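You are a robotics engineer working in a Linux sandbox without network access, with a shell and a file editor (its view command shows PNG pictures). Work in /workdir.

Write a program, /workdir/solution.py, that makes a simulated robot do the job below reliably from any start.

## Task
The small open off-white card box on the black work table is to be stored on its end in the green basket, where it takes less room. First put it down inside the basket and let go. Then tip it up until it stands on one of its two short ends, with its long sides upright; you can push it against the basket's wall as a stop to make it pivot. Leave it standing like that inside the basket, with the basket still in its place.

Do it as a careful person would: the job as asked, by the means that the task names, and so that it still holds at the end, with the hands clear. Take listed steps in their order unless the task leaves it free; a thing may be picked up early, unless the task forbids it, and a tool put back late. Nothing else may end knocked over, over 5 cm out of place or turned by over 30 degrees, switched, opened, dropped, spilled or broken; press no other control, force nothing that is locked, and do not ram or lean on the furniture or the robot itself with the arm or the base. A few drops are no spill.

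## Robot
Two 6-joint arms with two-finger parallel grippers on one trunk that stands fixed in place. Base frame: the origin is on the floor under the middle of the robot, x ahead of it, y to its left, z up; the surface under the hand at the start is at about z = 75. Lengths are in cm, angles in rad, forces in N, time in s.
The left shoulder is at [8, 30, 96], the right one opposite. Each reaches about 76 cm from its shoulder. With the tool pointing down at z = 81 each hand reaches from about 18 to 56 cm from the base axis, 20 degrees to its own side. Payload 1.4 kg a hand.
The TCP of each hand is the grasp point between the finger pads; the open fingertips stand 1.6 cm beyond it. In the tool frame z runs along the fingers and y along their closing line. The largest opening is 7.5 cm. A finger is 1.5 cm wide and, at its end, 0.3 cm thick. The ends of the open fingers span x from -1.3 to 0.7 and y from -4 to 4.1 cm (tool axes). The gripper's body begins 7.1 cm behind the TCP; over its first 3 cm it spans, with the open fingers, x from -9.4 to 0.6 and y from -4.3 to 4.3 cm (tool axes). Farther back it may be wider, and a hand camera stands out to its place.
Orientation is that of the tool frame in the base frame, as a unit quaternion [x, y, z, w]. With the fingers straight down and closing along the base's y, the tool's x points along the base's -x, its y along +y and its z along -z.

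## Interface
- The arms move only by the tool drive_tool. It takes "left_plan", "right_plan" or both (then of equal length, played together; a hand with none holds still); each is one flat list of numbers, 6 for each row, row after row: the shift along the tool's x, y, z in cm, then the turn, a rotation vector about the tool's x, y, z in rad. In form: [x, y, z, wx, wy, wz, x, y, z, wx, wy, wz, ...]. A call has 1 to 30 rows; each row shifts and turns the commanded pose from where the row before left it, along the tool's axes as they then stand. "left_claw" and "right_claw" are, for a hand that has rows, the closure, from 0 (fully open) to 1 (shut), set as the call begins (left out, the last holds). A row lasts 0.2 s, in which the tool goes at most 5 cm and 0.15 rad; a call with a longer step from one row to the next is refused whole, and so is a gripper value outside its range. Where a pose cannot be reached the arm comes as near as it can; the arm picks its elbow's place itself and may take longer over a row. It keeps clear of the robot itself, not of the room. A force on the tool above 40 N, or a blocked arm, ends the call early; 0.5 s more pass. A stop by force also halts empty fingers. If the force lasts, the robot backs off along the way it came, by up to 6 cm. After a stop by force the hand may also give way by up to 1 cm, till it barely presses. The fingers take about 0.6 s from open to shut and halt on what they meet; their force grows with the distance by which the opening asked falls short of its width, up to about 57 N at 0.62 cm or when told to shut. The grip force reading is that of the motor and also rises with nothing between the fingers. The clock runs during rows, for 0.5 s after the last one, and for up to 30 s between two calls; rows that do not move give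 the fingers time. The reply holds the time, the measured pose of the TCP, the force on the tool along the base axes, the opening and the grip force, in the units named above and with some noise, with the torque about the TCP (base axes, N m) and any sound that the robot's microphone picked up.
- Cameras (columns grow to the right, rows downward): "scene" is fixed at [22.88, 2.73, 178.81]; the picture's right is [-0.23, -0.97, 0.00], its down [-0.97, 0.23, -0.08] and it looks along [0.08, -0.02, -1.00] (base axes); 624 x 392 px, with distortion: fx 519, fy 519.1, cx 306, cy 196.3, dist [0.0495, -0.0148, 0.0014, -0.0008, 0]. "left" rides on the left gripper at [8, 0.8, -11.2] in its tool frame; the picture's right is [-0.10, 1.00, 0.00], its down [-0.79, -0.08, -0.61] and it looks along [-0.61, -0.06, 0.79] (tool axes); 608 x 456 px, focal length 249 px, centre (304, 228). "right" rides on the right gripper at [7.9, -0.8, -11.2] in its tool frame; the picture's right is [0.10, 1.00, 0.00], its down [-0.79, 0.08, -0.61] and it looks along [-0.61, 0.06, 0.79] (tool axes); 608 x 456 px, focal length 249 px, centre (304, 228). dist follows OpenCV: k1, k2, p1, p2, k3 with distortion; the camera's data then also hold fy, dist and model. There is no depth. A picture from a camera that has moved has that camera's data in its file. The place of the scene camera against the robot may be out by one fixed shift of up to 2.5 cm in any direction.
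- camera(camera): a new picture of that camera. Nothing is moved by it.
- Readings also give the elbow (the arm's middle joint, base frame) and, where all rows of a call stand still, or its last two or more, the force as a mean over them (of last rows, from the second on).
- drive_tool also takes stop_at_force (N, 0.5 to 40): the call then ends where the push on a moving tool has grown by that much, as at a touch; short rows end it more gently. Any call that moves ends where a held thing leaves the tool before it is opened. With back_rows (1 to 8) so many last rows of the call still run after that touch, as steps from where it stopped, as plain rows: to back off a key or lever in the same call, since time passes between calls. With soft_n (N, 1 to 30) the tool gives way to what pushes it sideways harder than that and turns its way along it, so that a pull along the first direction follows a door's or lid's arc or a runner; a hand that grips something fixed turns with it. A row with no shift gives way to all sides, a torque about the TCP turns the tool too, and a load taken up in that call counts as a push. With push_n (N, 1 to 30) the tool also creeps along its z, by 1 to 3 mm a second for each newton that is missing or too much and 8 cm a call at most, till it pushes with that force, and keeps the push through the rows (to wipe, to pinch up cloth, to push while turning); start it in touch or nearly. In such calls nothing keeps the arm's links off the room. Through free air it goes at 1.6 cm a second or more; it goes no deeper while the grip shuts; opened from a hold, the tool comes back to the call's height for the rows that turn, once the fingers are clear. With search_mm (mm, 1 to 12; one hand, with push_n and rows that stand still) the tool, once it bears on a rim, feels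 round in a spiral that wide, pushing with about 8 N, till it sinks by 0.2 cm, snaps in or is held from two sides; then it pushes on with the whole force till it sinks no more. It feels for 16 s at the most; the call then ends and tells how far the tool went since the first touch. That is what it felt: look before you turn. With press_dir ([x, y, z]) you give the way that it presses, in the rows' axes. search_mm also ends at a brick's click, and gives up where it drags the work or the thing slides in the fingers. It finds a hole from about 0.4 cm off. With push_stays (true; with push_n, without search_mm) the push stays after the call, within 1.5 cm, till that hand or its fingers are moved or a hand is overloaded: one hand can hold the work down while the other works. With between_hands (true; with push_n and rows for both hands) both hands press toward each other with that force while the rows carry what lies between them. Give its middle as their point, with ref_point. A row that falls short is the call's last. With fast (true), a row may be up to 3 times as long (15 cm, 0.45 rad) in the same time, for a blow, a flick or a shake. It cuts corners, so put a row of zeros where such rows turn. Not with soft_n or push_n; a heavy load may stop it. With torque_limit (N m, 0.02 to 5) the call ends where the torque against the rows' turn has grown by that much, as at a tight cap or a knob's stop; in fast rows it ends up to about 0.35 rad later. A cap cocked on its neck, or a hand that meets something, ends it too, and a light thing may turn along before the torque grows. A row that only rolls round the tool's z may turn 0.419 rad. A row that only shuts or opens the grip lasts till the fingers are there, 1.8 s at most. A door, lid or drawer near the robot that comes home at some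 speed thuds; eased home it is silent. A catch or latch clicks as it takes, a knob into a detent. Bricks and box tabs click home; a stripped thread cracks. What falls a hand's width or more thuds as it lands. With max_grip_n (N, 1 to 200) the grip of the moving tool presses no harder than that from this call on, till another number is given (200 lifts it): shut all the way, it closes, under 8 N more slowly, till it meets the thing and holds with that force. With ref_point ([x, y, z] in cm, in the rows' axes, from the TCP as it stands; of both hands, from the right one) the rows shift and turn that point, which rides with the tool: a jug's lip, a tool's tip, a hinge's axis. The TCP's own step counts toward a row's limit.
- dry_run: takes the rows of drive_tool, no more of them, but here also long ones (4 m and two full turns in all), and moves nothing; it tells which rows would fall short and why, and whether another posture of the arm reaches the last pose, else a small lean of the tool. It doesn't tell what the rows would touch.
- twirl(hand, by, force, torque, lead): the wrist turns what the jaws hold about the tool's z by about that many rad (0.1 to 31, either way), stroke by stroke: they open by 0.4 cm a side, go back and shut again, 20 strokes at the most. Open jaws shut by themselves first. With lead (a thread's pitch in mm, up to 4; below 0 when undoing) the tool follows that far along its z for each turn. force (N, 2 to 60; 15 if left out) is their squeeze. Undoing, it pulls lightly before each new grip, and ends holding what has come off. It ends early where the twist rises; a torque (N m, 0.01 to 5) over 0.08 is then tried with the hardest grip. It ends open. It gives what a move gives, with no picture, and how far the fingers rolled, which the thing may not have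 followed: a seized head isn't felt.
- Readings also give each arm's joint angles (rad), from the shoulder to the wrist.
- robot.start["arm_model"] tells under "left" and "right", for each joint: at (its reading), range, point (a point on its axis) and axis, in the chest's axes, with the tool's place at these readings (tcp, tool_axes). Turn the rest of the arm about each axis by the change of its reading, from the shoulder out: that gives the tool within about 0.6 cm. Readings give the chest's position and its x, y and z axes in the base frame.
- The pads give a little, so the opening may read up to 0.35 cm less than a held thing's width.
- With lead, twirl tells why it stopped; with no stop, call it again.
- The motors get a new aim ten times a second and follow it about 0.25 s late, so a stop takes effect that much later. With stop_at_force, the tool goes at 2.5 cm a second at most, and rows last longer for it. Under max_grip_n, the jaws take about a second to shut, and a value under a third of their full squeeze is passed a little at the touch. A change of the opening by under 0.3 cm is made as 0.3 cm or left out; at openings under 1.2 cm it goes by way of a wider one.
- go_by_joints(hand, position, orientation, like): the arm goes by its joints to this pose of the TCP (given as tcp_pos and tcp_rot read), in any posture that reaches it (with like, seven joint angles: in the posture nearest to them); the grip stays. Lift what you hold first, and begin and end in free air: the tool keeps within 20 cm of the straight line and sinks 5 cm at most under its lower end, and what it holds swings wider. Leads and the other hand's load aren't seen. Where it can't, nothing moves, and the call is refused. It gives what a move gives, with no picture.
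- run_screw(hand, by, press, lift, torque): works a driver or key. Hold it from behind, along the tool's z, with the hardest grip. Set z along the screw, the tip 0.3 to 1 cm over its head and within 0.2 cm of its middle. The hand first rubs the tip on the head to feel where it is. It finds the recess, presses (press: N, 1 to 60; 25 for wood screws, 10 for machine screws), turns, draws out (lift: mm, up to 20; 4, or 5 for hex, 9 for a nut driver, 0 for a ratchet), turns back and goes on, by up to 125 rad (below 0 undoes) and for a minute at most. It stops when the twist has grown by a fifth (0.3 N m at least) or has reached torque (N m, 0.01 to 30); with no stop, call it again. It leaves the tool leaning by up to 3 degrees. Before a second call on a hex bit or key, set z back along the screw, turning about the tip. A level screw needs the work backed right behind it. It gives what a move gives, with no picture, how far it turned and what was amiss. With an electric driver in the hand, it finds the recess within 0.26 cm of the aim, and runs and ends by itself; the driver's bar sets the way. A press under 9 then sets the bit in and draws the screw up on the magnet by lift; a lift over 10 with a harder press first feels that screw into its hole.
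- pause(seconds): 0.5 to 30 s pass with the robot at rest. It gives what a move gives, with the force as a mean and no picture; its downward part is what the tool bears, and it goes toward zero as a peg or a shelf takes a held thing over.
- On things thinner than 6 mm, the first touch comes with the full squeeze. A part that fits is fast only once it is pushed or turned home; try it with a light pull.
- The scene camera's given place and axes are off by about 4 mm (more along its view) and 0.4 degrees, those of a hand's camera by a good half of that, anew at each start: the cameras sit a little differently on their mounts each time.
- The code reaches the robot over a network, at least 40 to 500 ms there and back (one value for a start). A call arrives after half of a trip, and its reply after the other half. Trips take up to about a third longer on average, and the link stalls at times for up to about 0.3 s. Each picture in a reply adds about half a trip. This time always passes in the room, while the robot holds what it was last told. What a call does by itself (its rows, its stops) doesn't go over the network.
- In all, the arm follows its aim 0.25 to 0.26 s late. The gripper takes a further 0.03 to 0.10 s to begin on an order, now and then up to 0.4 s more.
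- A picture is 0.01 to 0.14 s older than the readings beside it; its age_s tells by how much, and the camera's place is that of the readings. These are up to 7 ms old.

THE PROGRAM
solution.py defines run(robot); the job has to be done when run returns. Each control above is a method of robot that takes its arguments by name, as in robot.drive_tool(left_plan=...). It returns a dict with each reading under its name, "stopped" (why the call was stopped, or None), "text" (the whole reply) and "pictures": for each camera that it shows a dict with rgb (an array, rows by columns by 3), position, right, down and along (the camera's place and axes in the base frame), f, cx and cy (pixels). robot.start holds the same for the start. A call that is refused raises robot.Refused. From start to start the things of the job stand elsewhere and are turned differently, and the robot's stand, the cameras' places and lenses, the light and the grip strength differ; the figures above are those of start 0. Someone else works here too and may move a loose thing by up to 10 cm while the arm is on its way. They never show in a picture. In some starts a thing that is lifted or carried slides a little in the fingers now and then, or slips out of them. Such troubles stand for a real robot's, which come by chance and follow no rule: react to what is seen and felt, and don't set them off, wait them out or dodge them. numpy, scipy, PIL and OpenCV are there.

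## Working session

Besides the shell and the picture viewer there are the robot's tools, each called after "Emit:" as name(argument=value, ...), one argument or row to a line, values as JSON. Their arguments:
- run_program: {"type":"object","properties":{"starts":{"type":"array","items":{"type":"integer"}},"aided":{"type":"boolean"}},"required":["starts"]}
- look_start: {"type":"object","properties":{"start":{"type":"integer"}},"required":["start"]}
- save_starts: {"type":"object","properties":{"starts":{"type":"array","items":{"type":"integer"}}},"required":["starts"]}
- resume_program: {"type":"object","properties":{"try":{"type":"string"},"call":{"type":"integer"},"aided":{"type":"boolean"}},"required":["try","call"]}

Start 0 reads:
t: 0.0
left_tcp_pos: [30.68, 29.79, 102.69]
left_tcp_rot: [0.004, 1.0, -0.003, 0.002]
left_wrist_force: [0.2, -1.3, 0.1]
left_wrist_torque: [0.01, -0.04, -0.02]
left_opening: 7.51
left_grasp_force: 0.1
left_joint angles: [0.005, 0.08, 0.0, 1.553, 1.501, 1.564, -0.003]
left_elbow: [10.1, 30.01, 122.31]
right_tcp_pos: [26.92, -33.6, 102.73]
right_tcp_rot: [-0.004, 1.0, 0.002, 0.001]
right_wrist_force: [-0.4, -0.3, -0.3]
right_wrist_torque: [0.02, 0.0, -0.01]
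right_opening: 7.51
right_grasp_force: 0.0
right_joint angles: [-0.143, -0.049, 0.0, 1.684, 1.506, 1.566, -0.152]
right_elbow: [6.71, -30.11, 122.39]
chest position: [0.02, 0.01, 96.01]
chest axes: [[1.0, 0.0004, 0.0], [-0.0004, 1.0, 0.0], [0.0, 0.0, 1.0]]
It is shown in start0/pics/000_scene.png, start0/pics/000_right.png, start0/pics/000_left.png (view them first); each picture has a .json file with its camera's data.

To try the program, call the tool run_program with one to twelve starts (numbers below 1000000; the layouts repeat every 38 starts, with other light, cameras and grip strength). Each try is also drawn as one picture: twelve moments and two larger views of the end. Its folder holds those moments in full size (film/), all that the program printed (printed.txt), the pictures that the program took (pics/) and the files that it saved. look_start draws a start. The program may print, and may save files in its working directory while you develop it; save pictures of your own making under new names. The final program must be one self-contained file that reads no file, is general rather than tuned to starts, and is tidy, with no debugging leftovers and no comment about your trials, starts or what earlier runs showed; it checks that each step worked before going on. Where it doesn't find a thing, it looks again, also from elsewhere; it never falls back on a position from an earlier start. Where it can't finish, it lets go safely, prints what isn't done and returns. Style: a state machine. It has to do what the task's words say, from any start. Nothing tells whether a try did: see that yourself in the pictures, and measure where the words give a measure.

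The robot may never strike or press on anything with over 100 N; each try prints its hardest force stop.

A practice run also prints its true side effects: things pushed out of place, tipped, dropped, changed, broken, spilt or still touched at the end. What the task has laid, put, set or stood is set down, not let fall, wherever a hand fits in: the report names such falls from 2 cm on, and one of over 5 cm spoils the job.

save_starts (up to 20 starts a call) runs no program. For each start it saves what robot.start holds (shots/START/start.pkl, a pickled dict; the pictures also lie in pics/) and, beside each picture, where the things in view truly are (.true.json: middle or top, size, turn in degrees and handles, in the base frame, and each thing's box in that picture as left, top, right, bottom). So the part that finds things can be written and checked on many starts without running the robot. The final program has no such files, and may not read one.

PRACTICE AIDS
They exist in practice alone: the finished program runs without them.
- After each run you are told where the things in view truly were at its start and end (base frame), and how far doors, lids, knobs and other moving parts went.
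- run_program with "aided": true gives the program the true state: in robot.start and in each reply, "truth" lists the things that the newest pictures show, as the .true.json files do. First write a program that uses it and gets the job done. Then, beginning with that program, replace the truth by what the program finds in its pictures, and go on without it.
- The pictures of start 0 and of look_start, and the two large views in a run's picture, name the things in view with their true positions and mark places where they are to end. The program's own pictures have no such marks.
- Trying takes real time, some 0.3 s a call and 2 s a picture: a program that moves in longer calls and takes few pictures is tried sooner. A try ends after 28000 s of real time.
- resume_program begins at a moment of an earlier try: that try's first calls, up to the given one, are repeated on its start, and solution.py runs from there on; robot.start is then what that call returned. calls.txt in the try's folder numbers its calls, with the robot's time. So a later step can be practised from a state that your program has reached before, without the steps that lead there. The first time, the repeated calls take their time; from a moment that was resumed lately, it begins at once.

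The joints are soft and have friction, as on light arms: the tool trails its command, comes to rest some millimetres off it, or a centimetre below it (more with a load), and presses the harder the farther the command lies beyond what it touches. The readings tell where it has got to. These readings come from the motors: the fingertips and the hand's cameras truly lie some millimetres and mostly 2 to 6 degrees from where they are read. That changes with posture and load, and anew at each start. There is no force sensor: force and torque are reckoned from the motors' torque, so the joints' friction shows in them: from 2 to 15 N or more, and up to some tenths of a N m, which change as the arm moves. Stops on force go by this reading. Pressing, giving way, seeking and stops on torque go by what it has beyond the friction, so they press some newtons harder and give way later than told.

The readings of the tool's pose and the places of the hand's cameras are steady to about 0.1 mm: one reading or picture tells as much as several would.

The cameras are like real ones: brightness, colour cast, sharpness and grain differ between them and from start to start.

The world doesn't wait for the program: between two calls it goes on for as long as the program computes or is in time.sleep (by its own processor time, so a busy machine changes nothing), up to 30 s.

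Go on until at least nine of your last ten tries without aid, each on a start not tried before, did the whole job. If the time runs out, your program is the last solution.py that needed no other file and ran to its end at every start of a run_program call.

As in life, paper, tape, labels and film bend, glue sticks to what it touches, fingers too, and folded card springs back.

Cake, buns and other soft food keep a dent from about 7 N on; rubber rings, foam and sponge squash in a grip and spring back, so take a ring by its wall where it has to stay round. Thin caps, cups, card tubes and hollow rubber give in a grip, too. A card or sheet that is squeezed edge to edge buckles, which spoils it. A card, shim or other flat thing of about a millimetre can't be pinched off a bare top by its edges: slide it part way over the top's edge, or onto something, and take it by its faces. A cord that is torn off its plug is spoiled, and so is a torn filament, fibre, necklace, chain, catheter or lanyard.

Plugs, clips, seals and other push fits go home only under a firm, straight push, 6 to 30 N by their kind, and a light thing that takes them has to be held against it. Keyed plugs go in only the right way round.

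```bash
cd /workdir; ls -laR . | head -50; cat start0/pics/*.json; nproc; python3 -V
```

```text
.:
total 16
drwxr-xr-x  4 agent agent 4096 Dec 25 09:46 .
drwxr-xr-x 22 root  root  4096 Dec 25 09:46 ..
drwxr-xr-x  2 agent agent 4096 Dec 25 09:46 pics
drwxr-xr-x  3 agent agent 4096 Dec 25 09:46 start0

./pics:
total 8
drwxr-xr-x 2 agent agent 4096 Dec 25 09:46 .
drwxr-xr-x 4 agent agent 4096 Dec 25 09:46 ..

./start0:
total 12
drwxr-xr-x 3 agent agent 4096 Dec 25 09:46 .
drwxr-xr-x 4 agent agent 4096 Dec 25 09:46 ..
drwxr-xr-x 2 agent agent 4096 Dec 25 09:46 pics

./start0/pics:
total 1172
drwxr-xr-x 2 agent agent   4096 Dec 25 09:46 .
drwxr-xr-x 3 agent agent   4096 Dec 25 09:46 ..
-rw-r--r-- 1 agent agent    197 Jan  1  1970 000_left.json
-rw-r--r-- 1 agent agent 446316 Jan  1  1970 000_left.png
-rw-r--r-- 1 agent agent    196 Jan  1  1970 000_right.json
-rw-r--r-- 1 agent agent 403106 Jan  1  1970 000_right.png
-rw-r--r-- 1 agent agent    274 Jan  1  1970 000_scene.json
-rw-r--r-- 1 agent agent 324466 Jan  1  1970 000_scene.png
{"position": [22.59, 30.65, 113.79], "right": [0.1061, 0.9944, -0.006], "down": [0.7831, -0.0799, 0.6168], "along": [0.6128, -0.0702, -0.7871], "f": 248.6, "cx": 304.0, "cy": 228.0, "age_s": 0.109}{"position": [18.96, -34.51, 113.85], "right": [-0.1062, 0.9943, 0.0053], "down": [0.7858, 0.0806, 0.6132], "along": [0.6094, 0.0692, -0.7899], "f": 248.6, "cx": 304.0, "cy": 228.0, "age_s": 0.11}{"position": [22.88, 2.73, 178.81], "right": [-0.2298, -0.9732, 0.0], "down": [-0.9699, 0.229, -0.0829], "along": [0.0807, -0.0191, -0.9966], "f": 519.0, "cx": 306.0, "cy": 196.3, "fy": 519.1, "dist": [0.0495, -0.0148, 0.0014, -0.0008, 0], "model": "radial", "age_s": 0.119}2
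Python 3.13.15
```

View /workdir/start0/pics/000_scene.png

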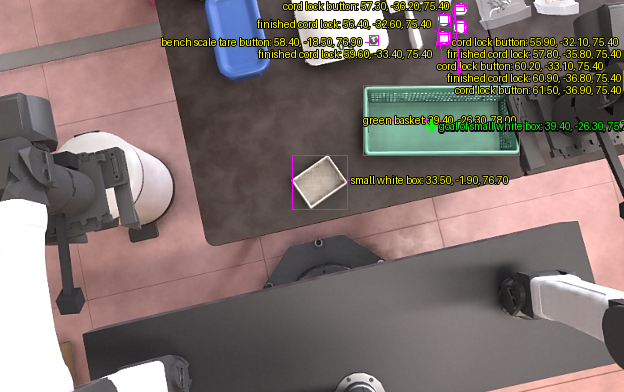

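View /workdir/start0/pics/000_right.png

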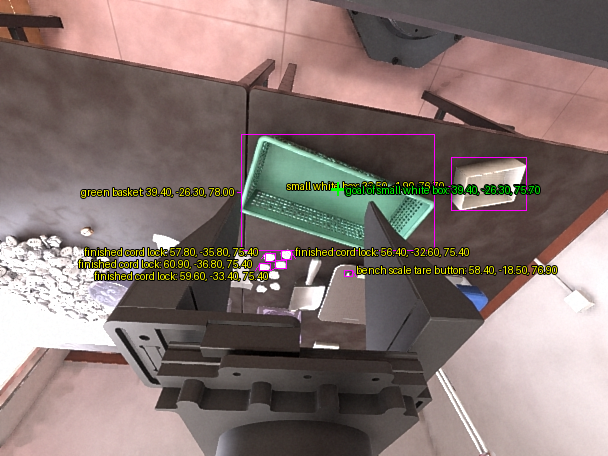

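View /workdir/start0/pics/000_left.png

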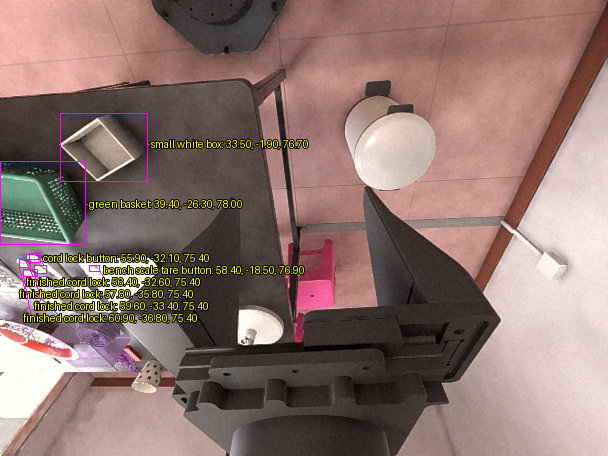

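Emit:
save_starts(
  starts=[0,1,2,3,4,5,6,7,8,9,10,11,12,13,14,15,16,17,18,19],
)

```text
shots/0: start.pkl, pics/000_scene.true.json, pics/000_right.true.json, pics/000_left.true.json
shots/1: start.pkl, pics/000_scene.true.json, pics/000_right.true.json, pics/000_left.true.json
shots/2: start.pkl, pics/000_scene.true.json, pics/000_right.true.json, pics/000_left.true.json
shots/3: start.pkl, pics/000_scene.true.json, pics/000_right.true.json, pics/000_left.true.json
shots/4: start.pkl, pics/000_scene.true.json, pics/000_right.true.json, pics/000_left.true.json
shots/5: start.pkl, pics/000_scene.true.json, pics/000_right.true.json, pics/000_left.true.json
shots/6: start.pkl, pics/000_scene.true.json, pics/000_right.true.json, pics/000_left.true.json
shots/7: start.pkl, pics/000_scene.true.json, pics/000_right.true.json, pics/000_left.true.json
shots/8: start.pkl, pics/000_scene.true.json, pics/000_right.true.json, pics/000_left.true.json
shots/9: start.pkl, pics/000_scene.true.json, pics/000_right.true.json, pics/000_left.true.json
shots/10: start.pkl, pics/000_scene.true.json, pics/000_right.true.json, pics/000_left.true.json
shots/11: start.pkl, pics/000_scene.true.json, pics/000_right.true.json, pics/000_left.true.json
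shots/12: start.pkl, pics/000_scene.true.json, pics/000_right.true.json, pics/000_left.true.json
shots/13: start.pkl, pics/000_scene.true.json, pics/000_right.true.json, pics/000_left.true.json
shots/14: start.pkl, pics/000_scene.true.json, pics/000_right.true.json, pics/000_left.true.json
shots/15: start.pkl, pics/000_scene.true.json, pics/000_right.true.json, pics/000_left.true.json
shots/16: start.pkl, pics/000_scene.true.json, pics/000_right.true.json, pics/000_left.true.json
shots/17: start.pkl, pics/000_scene.true.json, pics/000_right.true.json, pics/000_left.true.json
shots/18: start.pkl, pics/000_scene.true.json, pics/000_right.true.json, pics/000_left.true.json
shots/19: start.pkl, pics/000_scene.true.json, pics/000_right.true.json, pics/000_left.true.json
```

Emit:
save_starts(
  starts=[20,21,22,23,24,25,26,27,28,29,30,31,32,33,34,35,36,37],
)

```text
shots/20: start.pkl, pics/000_scene.true.json, pics/000_right.true.json, pics/000_left.true.json
shots/21: start.pkl, pics/000_scene.true.json, pics/000_right.true.json, pics/000_left.true.json
shots/22: start.pkl, pics/000_scene.true.json, pics/000_right.true.json, pics/000_left.true.json
shots/23: start.pkl, pics/000_scene.true.json, pics/000_right.true.json, pics/000_left.true.json
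shots/24: start.pkl, pics/000_scene.true.json, pics/000_right.true.json, pics/000_left.true.json
shots/25: start.pkl, pics/000_scene.true.json, pics/000_right.true.json, pics/000_left.true.json
shots/26: start.pkl, pics/000_scene.true.json, pics/000_right.true.json, pics/000_left.true.json
shots/27: start.pkl, pics/000_scene.true.json, pics/000_right.true.json, pics/000_left.true.json
shots/28: start.pkl, pics/000_scene.true.json, pics/000_right.true.json, pics/000_left.true.json
shots/29: start.pkl, pics/000_scene.true.json, pics/000_right.true.json, pics/000_left.true.json
shots/30: start.pkl, pics/000_scene.true.json, pics/000_right.true.json, pics/000_left.true.json
shots/31: start.pkl, pics/000_scene.true.json, pics/000_right.true.json, pics/000_left.true.json
shots/32: start.pkl, pics/000_scene.true.json, pics/000_right.true.json, pics/000_left.true.json
shots/33: start.pkl, pics/000_scene.true.json, pics/000_right.true.json, pics/000_left.true.json
shots/34: start.pkl, pics/000_scene.true.json, pics/000_right.true.json, pics/000_left.true.json
shots/35: start.pkl, pics/000_scene.true.json, pics/000_right.true.json, pics/000_left.true.json
shots/36: start.pkl, pics/000_scene.true.json, pics/000_right.true.json, pics/000_left.true.json
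shots/37: start.pkl, pics/000_scene.true.json, pics/000_right.true.json, pics/000_left.true.json
```

```bash
cd /workdir; ls shots/0 shots/0/pics; cat shots/0/pics/000_scene.true.json; python3 -c "
import pickle
d=pickle.load(open('shots/0/start.pkl','rb'))
for k,v in d.items():
    if k=='pictures':
        for c,p in v.items(): print(c,{a:(b if a!='rgb' else b.shape) for a,b in p.items()})
    else: print(k,repr(v))
"
```

```text
shots/0:
pics
start.pkl

shots/0/pics:
000_left.json
000_left.png
000_left.true.json
000_right.json
000_right.png
000_right.true.json
000_scene.json
000_scene.png
000_scene.true.json
{"time_s": 0.0, "things": [{"name": "small white box", "centre": [33.5, -1.9, 76.7], "size": [6.5, 8.5, 3.5], "yaw": 22.0, "tilt": 0, "foot_top_z": [75.0, 78.5], "box": [292, 155, 347, 209]}, {"name": "green basket", "top": [39.4, -26.3, 75.4], "size": [9.5, 25.0], "yaw": 168.0}, {"name": "green basket", "centre": [39.4, -26.3, 78.0], "size": [12.5, 28.0, 6.0], "yaw": 168.0, "tilt": 0, "foot_top_z": [75.0, 81.0], "box": [363, 85, 519, 155]}, {"name": "cord lock button", "centre": [55.9, -32.1, 75.4], "moves": "slides", "axis": [0.71, -0.7, 0.0], "now": -0.0, "shut_open": [0.0, 0.4], "box": [437, 34, 448, 44]}, {"name": "finished cord lock", "centre": [56.4, -32.6, 75.4], "size": [2.4, 0.7, 1.7], "yaw": -134.0, "tilt": 90, "foot_top_z": [75.0, 75.7], "box": [438, 32, 450, 42]}, {"name": "cord lock button", "centre": [57.3, -36.2, 75.4], "moves": "slides", "axis": [0.78, 0.62, 0.0], "now": -0.0, "shut_open": [0.0, 0.4], "box": [456, 23, 466, 33]}, {"name": "finished cord lock", "centre": [57.8, -35.8, 75.4], "size": [2.4, 0.7, 1.7], "yaw": -51.0, "tilt": 90, "foot_top_z": [75.0, 75.7], "box": [453, 20, 464, 33]}, {"name": "finished cord lock", "centre": [59.6, -33.4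, 75.4], "size": [2.4, 0.7, 1.7], "yaw": 119.0, "tilt": 90, "foot_top_z": [75.0, 75.7], "box": [439, 15, 450, 27]}, {"name": "cord lock button", "centre": [60.2, -33.1, 75.4], "moves": "slides", "axis": [-0.87, -0.49, 0.0], "now": -0.0, "shut_open": [0.0, 0.4], "box": [437, 14, 448, 23]}, {"name": "bench scale tare button", "centre": [58.4, -18.5, 76.9], "handles": [[58.4, -18.5, 77.1]], "moves": "slides", "axis": [0.0, 0.0, -1.0], "now": -0.0, "shut_open": [0.0, 0.2], "box": [369, 35, 378, 45]}, {"name": "finished cord lock", "centre": [60.9, -36.8, 75.4], "size": [2.4, 0.7, 1.7], "yaw": 81.0, "tilt": 90, "foot_top_z": [75.0, 75.7], "box": [454, 6, 467, 15]}, {"name": "cord lock button", "centre": [61.5, -36.9, 75.4], "moves": "slides", "axis": [-0.99, 0.15, 0.0], "now": -0.0, "shut_open": [0.0, 0.4], "box": [455, 4, 464, 11]}]}stopped None
text 't: 0.0\nleft_tcp_pos: [30.68, 29.79, 102.69]\nleft_tcp_rot: [0.004, 1.0, -0.003, 0.002]\nleft_wrist_force: [0.2, -1.3, 0.1]\nleft_wrist_torque: [0.01, -0.04, -0.02]\nleft_opening: 7.51\nleft_grasp_force: 0.1\nleft_joint angles: [0.005, 0.08, 0.0, 1.553, 1.501, 1.564, -0.003]\nleft_elbow: [10.1, 30.01, 122.31]\nright_tcp_pos: [26.92, -33.6, 102.73]\nright_tcp_rot: [-0.004, 1.0, 0.002, 0.001]\nright_wrist_force: [-0.4, -0.3, -0.3]\nright_wrist_torque: [0.02, 0.0, -0.01]\nright_opening: 7.51\nright_grasp_force: 0.0\nright_joint angles: [-0.143, -0.049, 0.0, 1.684, 1.506, 1.566, -0.152]\nright_elbow: [6.71, -30.11, 122.39]\nchest position: [0.02, 0.01, 96.01]\nchest axes: [[1.0, 0.0004, 0.0], [-0.0004, 1.0, 0.0], [0.0, 0.0, 1.0]]'
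t 0.0
left_tcp_pos [30.68, 29.79, 102.69]
left_tcp_rot [0.004, 1.0, -0.003, 0.002]
left_wrist_force [0.2, -1.3, 0.1]
left_wrist_torque [0.01, -0.04, -0.02]
left_opening 7.51
left_grasp_force 0.1
left_joint angles [0.005, 0.08, 0.0, 1.553, 1.501, 1.564, -0.003]
left_elbow [10.1, 30.01, 122.31]
right_tcp_pos [26.92, -33.6, 102.73]
right_tcp_rot [-0.004, 1.0, 0.002, 0.001]
right_wrist_force [-0.4, -0.3, -0.3]
right_wrist_torque [0.02, 0.0, -0.01]
right_opening 7.51
right_grasp_force 0.0
right_joint angles [-0.143, -0.049, 0.0, 1.684, 1.506, 1.566, -0.152]
right_elbow [6.71, -30.11, 122.39]
chest position [0.02, 0.01, 96.01]
chest axes [[1.0, 0.0004, 0.0], [-0.0004, 1.0, 0.0], [0.0, 0.0, 1.0]]
scene {'position': array([ 22.88,   2.73, 178.81]), 'right': array([-0.2298, -0.9732,  0.    ]), 'down': array([-0.9699,  0.229 , -0.0829]), 'along': array([ 0.0807, -0.0191, -0.9966]), 'f': 519.0, 'cx': 306.0, 'cy': 196.3, 'fy': 519.1, 'dist': array([ 0.0495, -0.0148,  0.0014, -0.0008,  0.    ]), 'model': 'radial', 'age_s': 0.119, 'rgb': (392, 624, 3)}
right {'position': array([ 18.96, -34.51, 113.85]), 'right': array([-0.1062,  0.9943,  0.0053]), 'down': array([0.7858, 0.0806, 0.6132]), 'along': array([ 0.6094,  0.0692, -0.7899]), 'f': 248.6, 'cx': 304.0, 'cy': 228.0, 'age_s': 0.11, 'rgb': (456, 608, 3)}
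left {'position': array([ 22.59,  30.65, 113.79]), 'right': array([ 0.1061,  0.9944, -0.006 ]), 'down': array([ 0.7831, -0.0799,  0.6168]), 'along': array([ 0.6128, -0.0702, -0.7871]), 'f': 248.6, 'cx': 304.0, 'cy': 228.0, 'age_s': 0.109, 'rgb': (456, 608, 3)}
arm_model {'left': {'at': [0.00471, 0.08029, 0.0, 1.55404, 1.50133, 1.56312, -0.00384], 'range': [[-2.58309, 3.01942], [-1.53589, 2.05949], [0.0, 0.0], [0.03491, 3.05433], [-1.53589, 1.53589], [0.03491, 3.10669], [-2.05949, 2.05949]], 'point': [[6.0, 30.0, -4.09], [8.0, 29.99, 0.0], [8.0, 29.99, 0.0], [10.12, 29.98, 26.32], [34.95, 29.86, 30.75], [38.94, 29.84, 23.37], [35.01, 29.83, 19.82]], 'axis': [[0.0, 0.0, -1.0], [0.0048, 1.0, 0.0], [0.0, 0.0, 0.0], [0.0048, 1.0, 0.0], [0.0048, 1.0, 0.0], [1.0, -0.0048, 0.0059], [-0.0058, 0.0078, 1.0]], 'slides': [False, False, False, False, False, False, False], 'tcp': [30.69, 29.77, 6.69], 'tool_axes': [[-0.9999, 0.0085, -0.0059], [0.0086, 0.9999, -0.0077], [0.0058, -0.0078, -1.0]]}, 'right': {'at': [-0.14347, -0.04922, 0.0, 1.68459, 1.50535, 1.56643, -0.15219], 'range': [[-2.58309, 3.01942], [-1.53589, 2.05949], [0.0, 0.0], [0.03491, 3.05433], [-1.53589, 1.53589], [0.03491, 3.10669], [-2.05949, 2.05949]], 'point': [[6.0, -30.0, -4.09], [7.98, -30.28, 0.0], [7.98, -30.28, 0.0], [6.69, -30.1, 26.37], [31.27, -33.65, 30.77], [35.19, -34.22, 23.38], [31.29, -33.64, 19.84]], 'axis': [[0.0, 0.0, 1.0], [0.143, 0.9897, 0.0], [0.0, 0.0, 0.0], [0.143, 0.9897, 0.0], [0.143, 0.9897, 0.0], [-0.9897, 0.143, -0.0008], [0.0014, 0.0042, -1.0]], 'slides': [False, False, False, False, False, False, False], 'tcp': [26.9, -33.62, 6.74], 'tool_axes': [[-1.0, -0.0087, -0.0015], [-0.0087, 1.0, 0.0042], [0.0014, 0.0042, -1.0]]}}
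```

```bash
cd /workdir; cat > tab.py <<'E'
import json,pickle,glob,numpy as np
from PIL import Image, ImageDraw
ims=[]
for s in range(38):
    d=pickle.load(open(f'shots/{s}/start.pkl','rb'))
    T={}
    for c in ('scene','left','right'):
        for t in json.load(open(f'shots/{s}/pics/000_{c}.true.json'))['things']:
            if 'centre' in t and t['name'] in('small white box','green basket'): T[t['name']]=t
    b=T.get('small white box');k=T.get('green basket')
    print(s,b['centre'],b['size'],b['yaw'],b['tilt'],'|',k['centre'],k['size'],k['yaw'],'|',d['left_tcp_pos'],d['right_tcp_pos'],np.round(d['pictures']['scene']['position'],0), d['chest position'])
    im=Image.fromarray(d['pictures']['scene']['rgb']); ImageDraw.Draw(im).text((5,5),str(s),fill=(255,255,0)); ims.append(im)
for j in range(0,38,9):
    M=Image.new('RGB',(624*3,392*3))
    for i,im in enumerate(ims[j:j+9]): M.paste(im,((i%3)*624,(i//3)*392))
    M.save(f'pics/m{j//9}.png')
E
python3 tab.py
```

```text
0 [33.5, -1.9, 76.7] [6.5, 8.5, 3.5] 22.0 0 | [39.4, -26.3, 78.0] [12.5, 28.0, 6.0] 168.0 | [30.68, 29.79, 102.69] [26.92, -33.6, 102.73] [ 23.   3. 179.] [0.02, 0.01, 96.01]
1 [48.8, 9.9, 76.7] [6.5, 8.5, 3.5] -123.0 0 | [42.6, -10.7, 78.0] [12.5, 28.0, 6.0] -80.0 | [30.77, 12.79, 100.2] [30.43, -13.84, 100.18] [ 64.  -2. 163.] [-0.02, -0.01, 96.01]
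2 [49.5, 23.1, 76.7] [6.5, 8.5, 3.5] -12.0 0 | [39.4, -11.1, 78.0] [12.5, 28.0, 6.0] -21.0 | [26.24, 46.71, 99.93] [30.29, -14.8, 100.45] [ 19.  36. 174.] [-0.01, 0.01, 96.02]
3 [46.0, 16.3, 76.7] [6.5, 8.5, 3.5] 10.0 0 | [47.3, -21.6, 78.0] [12.5, 28.0, 6.0] 18.0 | [28.85, 42.25, 99.84] [28.94, -16.44, 100.13] [ 26.  26. 178.] [-0.01, 0.01, 96.0]
4 [35.8, 8.6, 76.7] [6.5, 8.5, 3.5] 95.0 0 | [38.8, -17.8, 78.0] [12.5, 28.0, 6.0] 29.0 | [26.66, 6.22, 100.18] [30.61, -24.74, 100.11] [ 52. -14. 168.] [0.0, -0.01, 96.01]
5 [49.9, 16.2, 76.7] [6.5, 8.5, 3.5] 179.0 0 | [36.1, -18.9, 78.0] [12.5, 28.0, 6.0] -135.0 | [28.81, 42.57, 99.89] [28.01, -18.09, 102.31] [ 19.  30. 176.] [-0.0, -0.0, 95.98]
6 [42.6, 11.6, 76.7] [6.5, 8.5, 3.5] 63.0 0 | [34.3, -12.1, 78.0] [12.5, 28.0, 6.0] -170.0 | [31.28, 11.85, 100.37] [28.81, -16.51, 100.09] [ 48.  16. 162.] [0.01, 0.01, 96.0]
7 [34.6, 25.7, 76.7] [6.5, 8.5, 3.5] 29.0 0 | [38.0, -6.9, 78.0] [12.5, 28.0, 6.0] 166.0 | [32.59, 21.87, 100.07] [26.52, -6.83, 100.15] [ 48.  41. 200.] [-0.01, 0.0, 96.01]
8 [52.1, 17.2, 76.7] [6.5, 8.5, 3.5] -160.0 0 | [39.1, -12.0, 78.0] [12.5, 28.0, 6.0] 167.0 | [26.96, 45.15, 99.86] [30.69, -13.43, 100.15] [ 20.  31. 174.] [-0.0, -0.01, 95.99]
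9 [54.2, 11.9, 76.7] [6.5, 8.5, 3.5] -54.0 0 | [42.0, -15.9, 78.0] [12.5, 28.0, 6.0] -129.0 | [28.39, 43.25, 99.88] [28.6, -17.1, 100.11] [ 27.   5. 179.] [-0.01, 0.0, 95.99]
10 [49.8, 18.5, 76.7] [6.5, 8.5, 3.5] -115.0 0 | [44.3, -9.8, 78.0] [12.5, 28.0, 6.0] -21.0 | [26.43, 46.27, 100.08] [29.56, -15.23, 100.14] [ 25.  -2. 178.] [0.01, 0.02, 96.01]
11 [31.0, 23.2, 76.7] [6.5, 8.5, 3.5] 144.0 0 | [31.9, -9.6, 78.0] [12.5, 28.0, 6.0] -157.0 | [29.91, 15.09, 100.15] [26.36, -7.36, 100.13] [ -1.   9. 168.] [-0.01, 0.01, 96.01]
12 [46.3, 22.6, 76.7] [6.5, 8.5, 3.5] -176.0 0 | [36.8, 1.6, 78.0] [12.5, 28.0, 6.0] 85.0 | [30.97, 23.98, 100.07] [26.5, -6.54, 100.18] [ 44.   5. 166.] [-0.02, -0.01, 96.01]
13 [33.8, 10.0, 76.7] [6.5, 8.5, 3.5] 22.0 0 | [39.6, -19.3, 78.0] [12.5, 28.0, 6.0] 177.0 | [26.74, 5.92, 100.17] [29.45, -26.21, 100.13] [ 23. -19. 171.] [-0.01, 0.01, 96.0]
14 [39.7, 19.8, 76.7] [6.5, 8.5, 3.5] 55.0 0 | [37.8, -0.4, 78.0] [12.5, 28.0, 6.0] 86.0 | [31.16, 24.13, 103.05] [26.94, -4.01, 100.25] [ 25.  11. 167.] [0.01, 0.01, 96.02]
15 [37.3, 14.8, 76.7] [6.5, 8.5, 3.5] 9.0 0 | [40.9, -13.1, 78.0] [12.5, 28.0, 6.0] 19.0 | [25.67, 9.01, 100.21] [29.43, -15.52, 100.11] [ 57.  -3. 167.] [-0.0, -0.0, 95.99]
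16 [40.9, 12.9, 76.7] [6.5, 8.5, 3.5] 109.0 0 | [44.5, -13.0, 78.0] [12.5, 28.0, 6.0] 8.0 | [27.8, 44.15, 99.92] [30.41, -13.4, 100.15] [ 23.  41. 173.] [-0.0, -0.0, 96.0]
17 [33.7, 4.6, 76.7] [6.5, 8.5, 3.5] -134.0 0 | [28.4, -18.0, 78.0] [12.5, 28.0, 6.0] -4.0 | [27.16, 0.77, 100.33] [31.39, -23.85, 102.88] [  3.  -3. 165.] [0.01, -0.01, 96.0]
18 [49.7, 18.2, 76.7] [6.5, 8.5, 3.5] -155.0 0 | [36.5, -12.1, 78.0] [12.5, 28.0, 6.0] 40.0 | [26.89, 45.08, 99.89] [31.06, -12.24, 100.2] [ 20.  30. 175.] [0.01, -0.0, 96.01]
19 [31.8, 17.1, 76.7] [6.5, 8.5, 3.5] -26.0 0 | [39.4, -9.4, 78.0] [12.5, 28.0, 6.0] 16.0 | [24.14, 12.52, 103.22] [30.63, -13.04, 100.17] [ 34.  15. 206.] [-0.01, 0.01, 95.99]
20 [42.3, 17.7, 76.7] [6.5, 8.5, 3.5] 59.0 0 | [38.9, -18.8, 78.0] [12.5, 28.0, 6.0] -179.0 | [28.69, 42.84, 99.72] [28.74, -16.38, 100.11] [ 72. -12. 207.] [0.0, 0.01, 95.98]
21 [31.1, 14.1, 76.7] [6.5, 8.5, 3.5] -151.0 0 | [44.0, -12.0, 78.0] [12.5, 28.0, 6.0] -180.0 | [26.27, 7.2, 100.2] [29.0, -16.36, 100.11] [ 47.  11. 169.] [0.01, 0.0, 96.01]
22 [41.6, 22.3, 76.7] [6.5, 8.5, 3.5] -56.0 0 | [49.1, -14.3, 78.0] [12.5, 28.0, 6.0] -179.0 | [30.24, 14.37, 100.15] [23.86, -13.12, 103.33] [ 46.  14. 172.] [-0.0, 0.02, 96.01]
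23 [39.6, 11.8, 76.7] [6.5, 8.5, 3.5] 37.0 0 | [39.5, -20.0, 78.0] [12.5, 28.0, 6.0] 19.0 | [26.46, 7.15, 102.35] [28.2, -17.67, 102.24] [ 70. -13. 201.] [-0.0, 0.0, 95.99]
24 [38.5, 13.1, 76.7] [6.5, 8.5, 3.5] -95.0 0 | [35.3, -21.0, 78.0] [12.5, 28.0, 6.0] -4.0 | [27.29, 2.19, 100.23] [30.14, -25.39, 100.11] [ 34.   1. 171.] [0.0, -0.0, 95.99]
25 [43.9, 13.1, 76.7] [6.5, 8.5, 3.5] -173.0 0 | [42.6, -23.4, 78.0] [12.5, 28.0, 6.0] 158.0 | [29.46, 40.57, 99.99] [32.08, -22.79, 100.13] [ 26.  18. 180.] [0.0, 0.0, 96.02]
26 [37.1, 17.2, 76.7] [6.5, 8.5, 3.5] -165.0 0 | [39.2, -13.0, 78.0] [12.5, 28.0, 6.0] 6.0 | [25.3, 10.57, 103.16] [30.37, -13.4, 100.08] [ 52.  11. 167.] [0.02, 0.01, 96.0]
27 [41.4, 10.9, 76.7] [6.5, 8.5, 3.5] 26.0 0 | [40.6, -20.6, 78.0] [12.5, 28.0, 6.0] -165.0 | [29.45, 40.89, 99.92] [32.34, -22.59, 100.15] [  3.   7. 176.] [0.01, 0.0, 96.01]
28 [43.1, 17.2, 76.7] [6.5, 8.5, 3.5] 61.0 0 | [31.3, -6.9, 78.0] [12.5, 28.0, 6.0] -161.0 | [25.8, 47.06, 99.96] [25.6, -9.69, 100.04] [ 22.  36. 174.] [0.01, 0.01, 95.97]
29 [48.4, 9.6, 76.7] [6.5, 8.5, 3.5] -98.0 0 | [39.9, -11.8, 78.0] [12.5, 28.0, 6.0] 97.0 | [27.81, 43.99, 99.83] [28.38, -17.43, 100.13] [ 44.   6. 177.] [-0.01, -0.02, 96.01]
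30 [32.5, 6.1, 76.7] [6.5, 8.5, 3.5] 11.0 0 | [32.2, -22.1, 78.0] [12.5, 28.0, 6.0] -174.0 | [27.15, 1.44, 100.41] [26.01, -29.63, 100.1] [ 56. -31. 200.] [-0.0, 0.01, 96.0]
31 [32.2, 16.9, 76.7] [6.5, 8.5, 3.5] 133.0 0 | [37.6, -15.0, 78.0] [12.5, 28.0, 6.0] -127.0 | [26.43, 7.08, 100.15] [28.46, -17.4, 100.09] [ 36.   8. 173.] [-0.01, 0.02, 96.0]
32 [29.1, 37.8, 76.7] [6.5, 8.5, 3.5] 111.0 0 | [39.1, 10.4, 78.0] [12.5, 28.0, 6.0] 76.0 | [29.29, 41.74, 100.13] [39.91, -30.33, 88.43] [ 26.   9. 176.] [0.01, 0.0, 96.0]
33 [34.9, 20.1, 76.7] [6.5, 8.5, 3.5] 16.0 0 | [37.1, -10.6, 78.0] [12.5, 28.0, 6.0] 17.0 | [24.16, 12.55, 103.37] [30.2, -13.9, 100.05] [ 16.  33. 201.] [0.0, 0.01, 96.01]
34 [54.4, 25.4, 76.7] [6.5, 8.5, 3.5] 61.0 0 | [42.5, -9.0, 78.0] [12.5, 28.0, 6.0] -160.0 | [25.4, 47.43, 100.0] [31.3, -11.84, 100.21] [ 37.  37. 175.] [0.01, -0.01, 96.0]
35 [47.2, 21.3, 76.7] [6.5, 8.5, 3.5] 141.0 0 | [32.5, -3.8, 78.0] [12.5, 28.0, 6.0] -171.0 | [24.11, 48.57, 100.06] [31.05, -12.28, 100.15] [ 21.  21. 174.] [0.01, -0.01, 96.01]
36 [41.1, 14.2, 76.7] [6.5, 8.5, 3.5] 154.0 0 | [43.5, -11.6, 78.0] [12.5, 28.0, 6.0] -163.0 | [30.51, 13.35, 100.14] [31.05, -12.4, 100.12] [ 43. -14. 169.] [0.01, 0.0, 96.02]
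37 [35.2, 10.3, 76.7] [6.5, 8.5, 3.5] 59.0 0 | [37.2, -17.3, 78.0] [12.5, 28.0, 6.0] 177.0 | [27.11, 3.58, 100.23] [28.39, -17.44, 100.12] [ 82.   3. 146.] [0.0, 0.0, 95.99]
```

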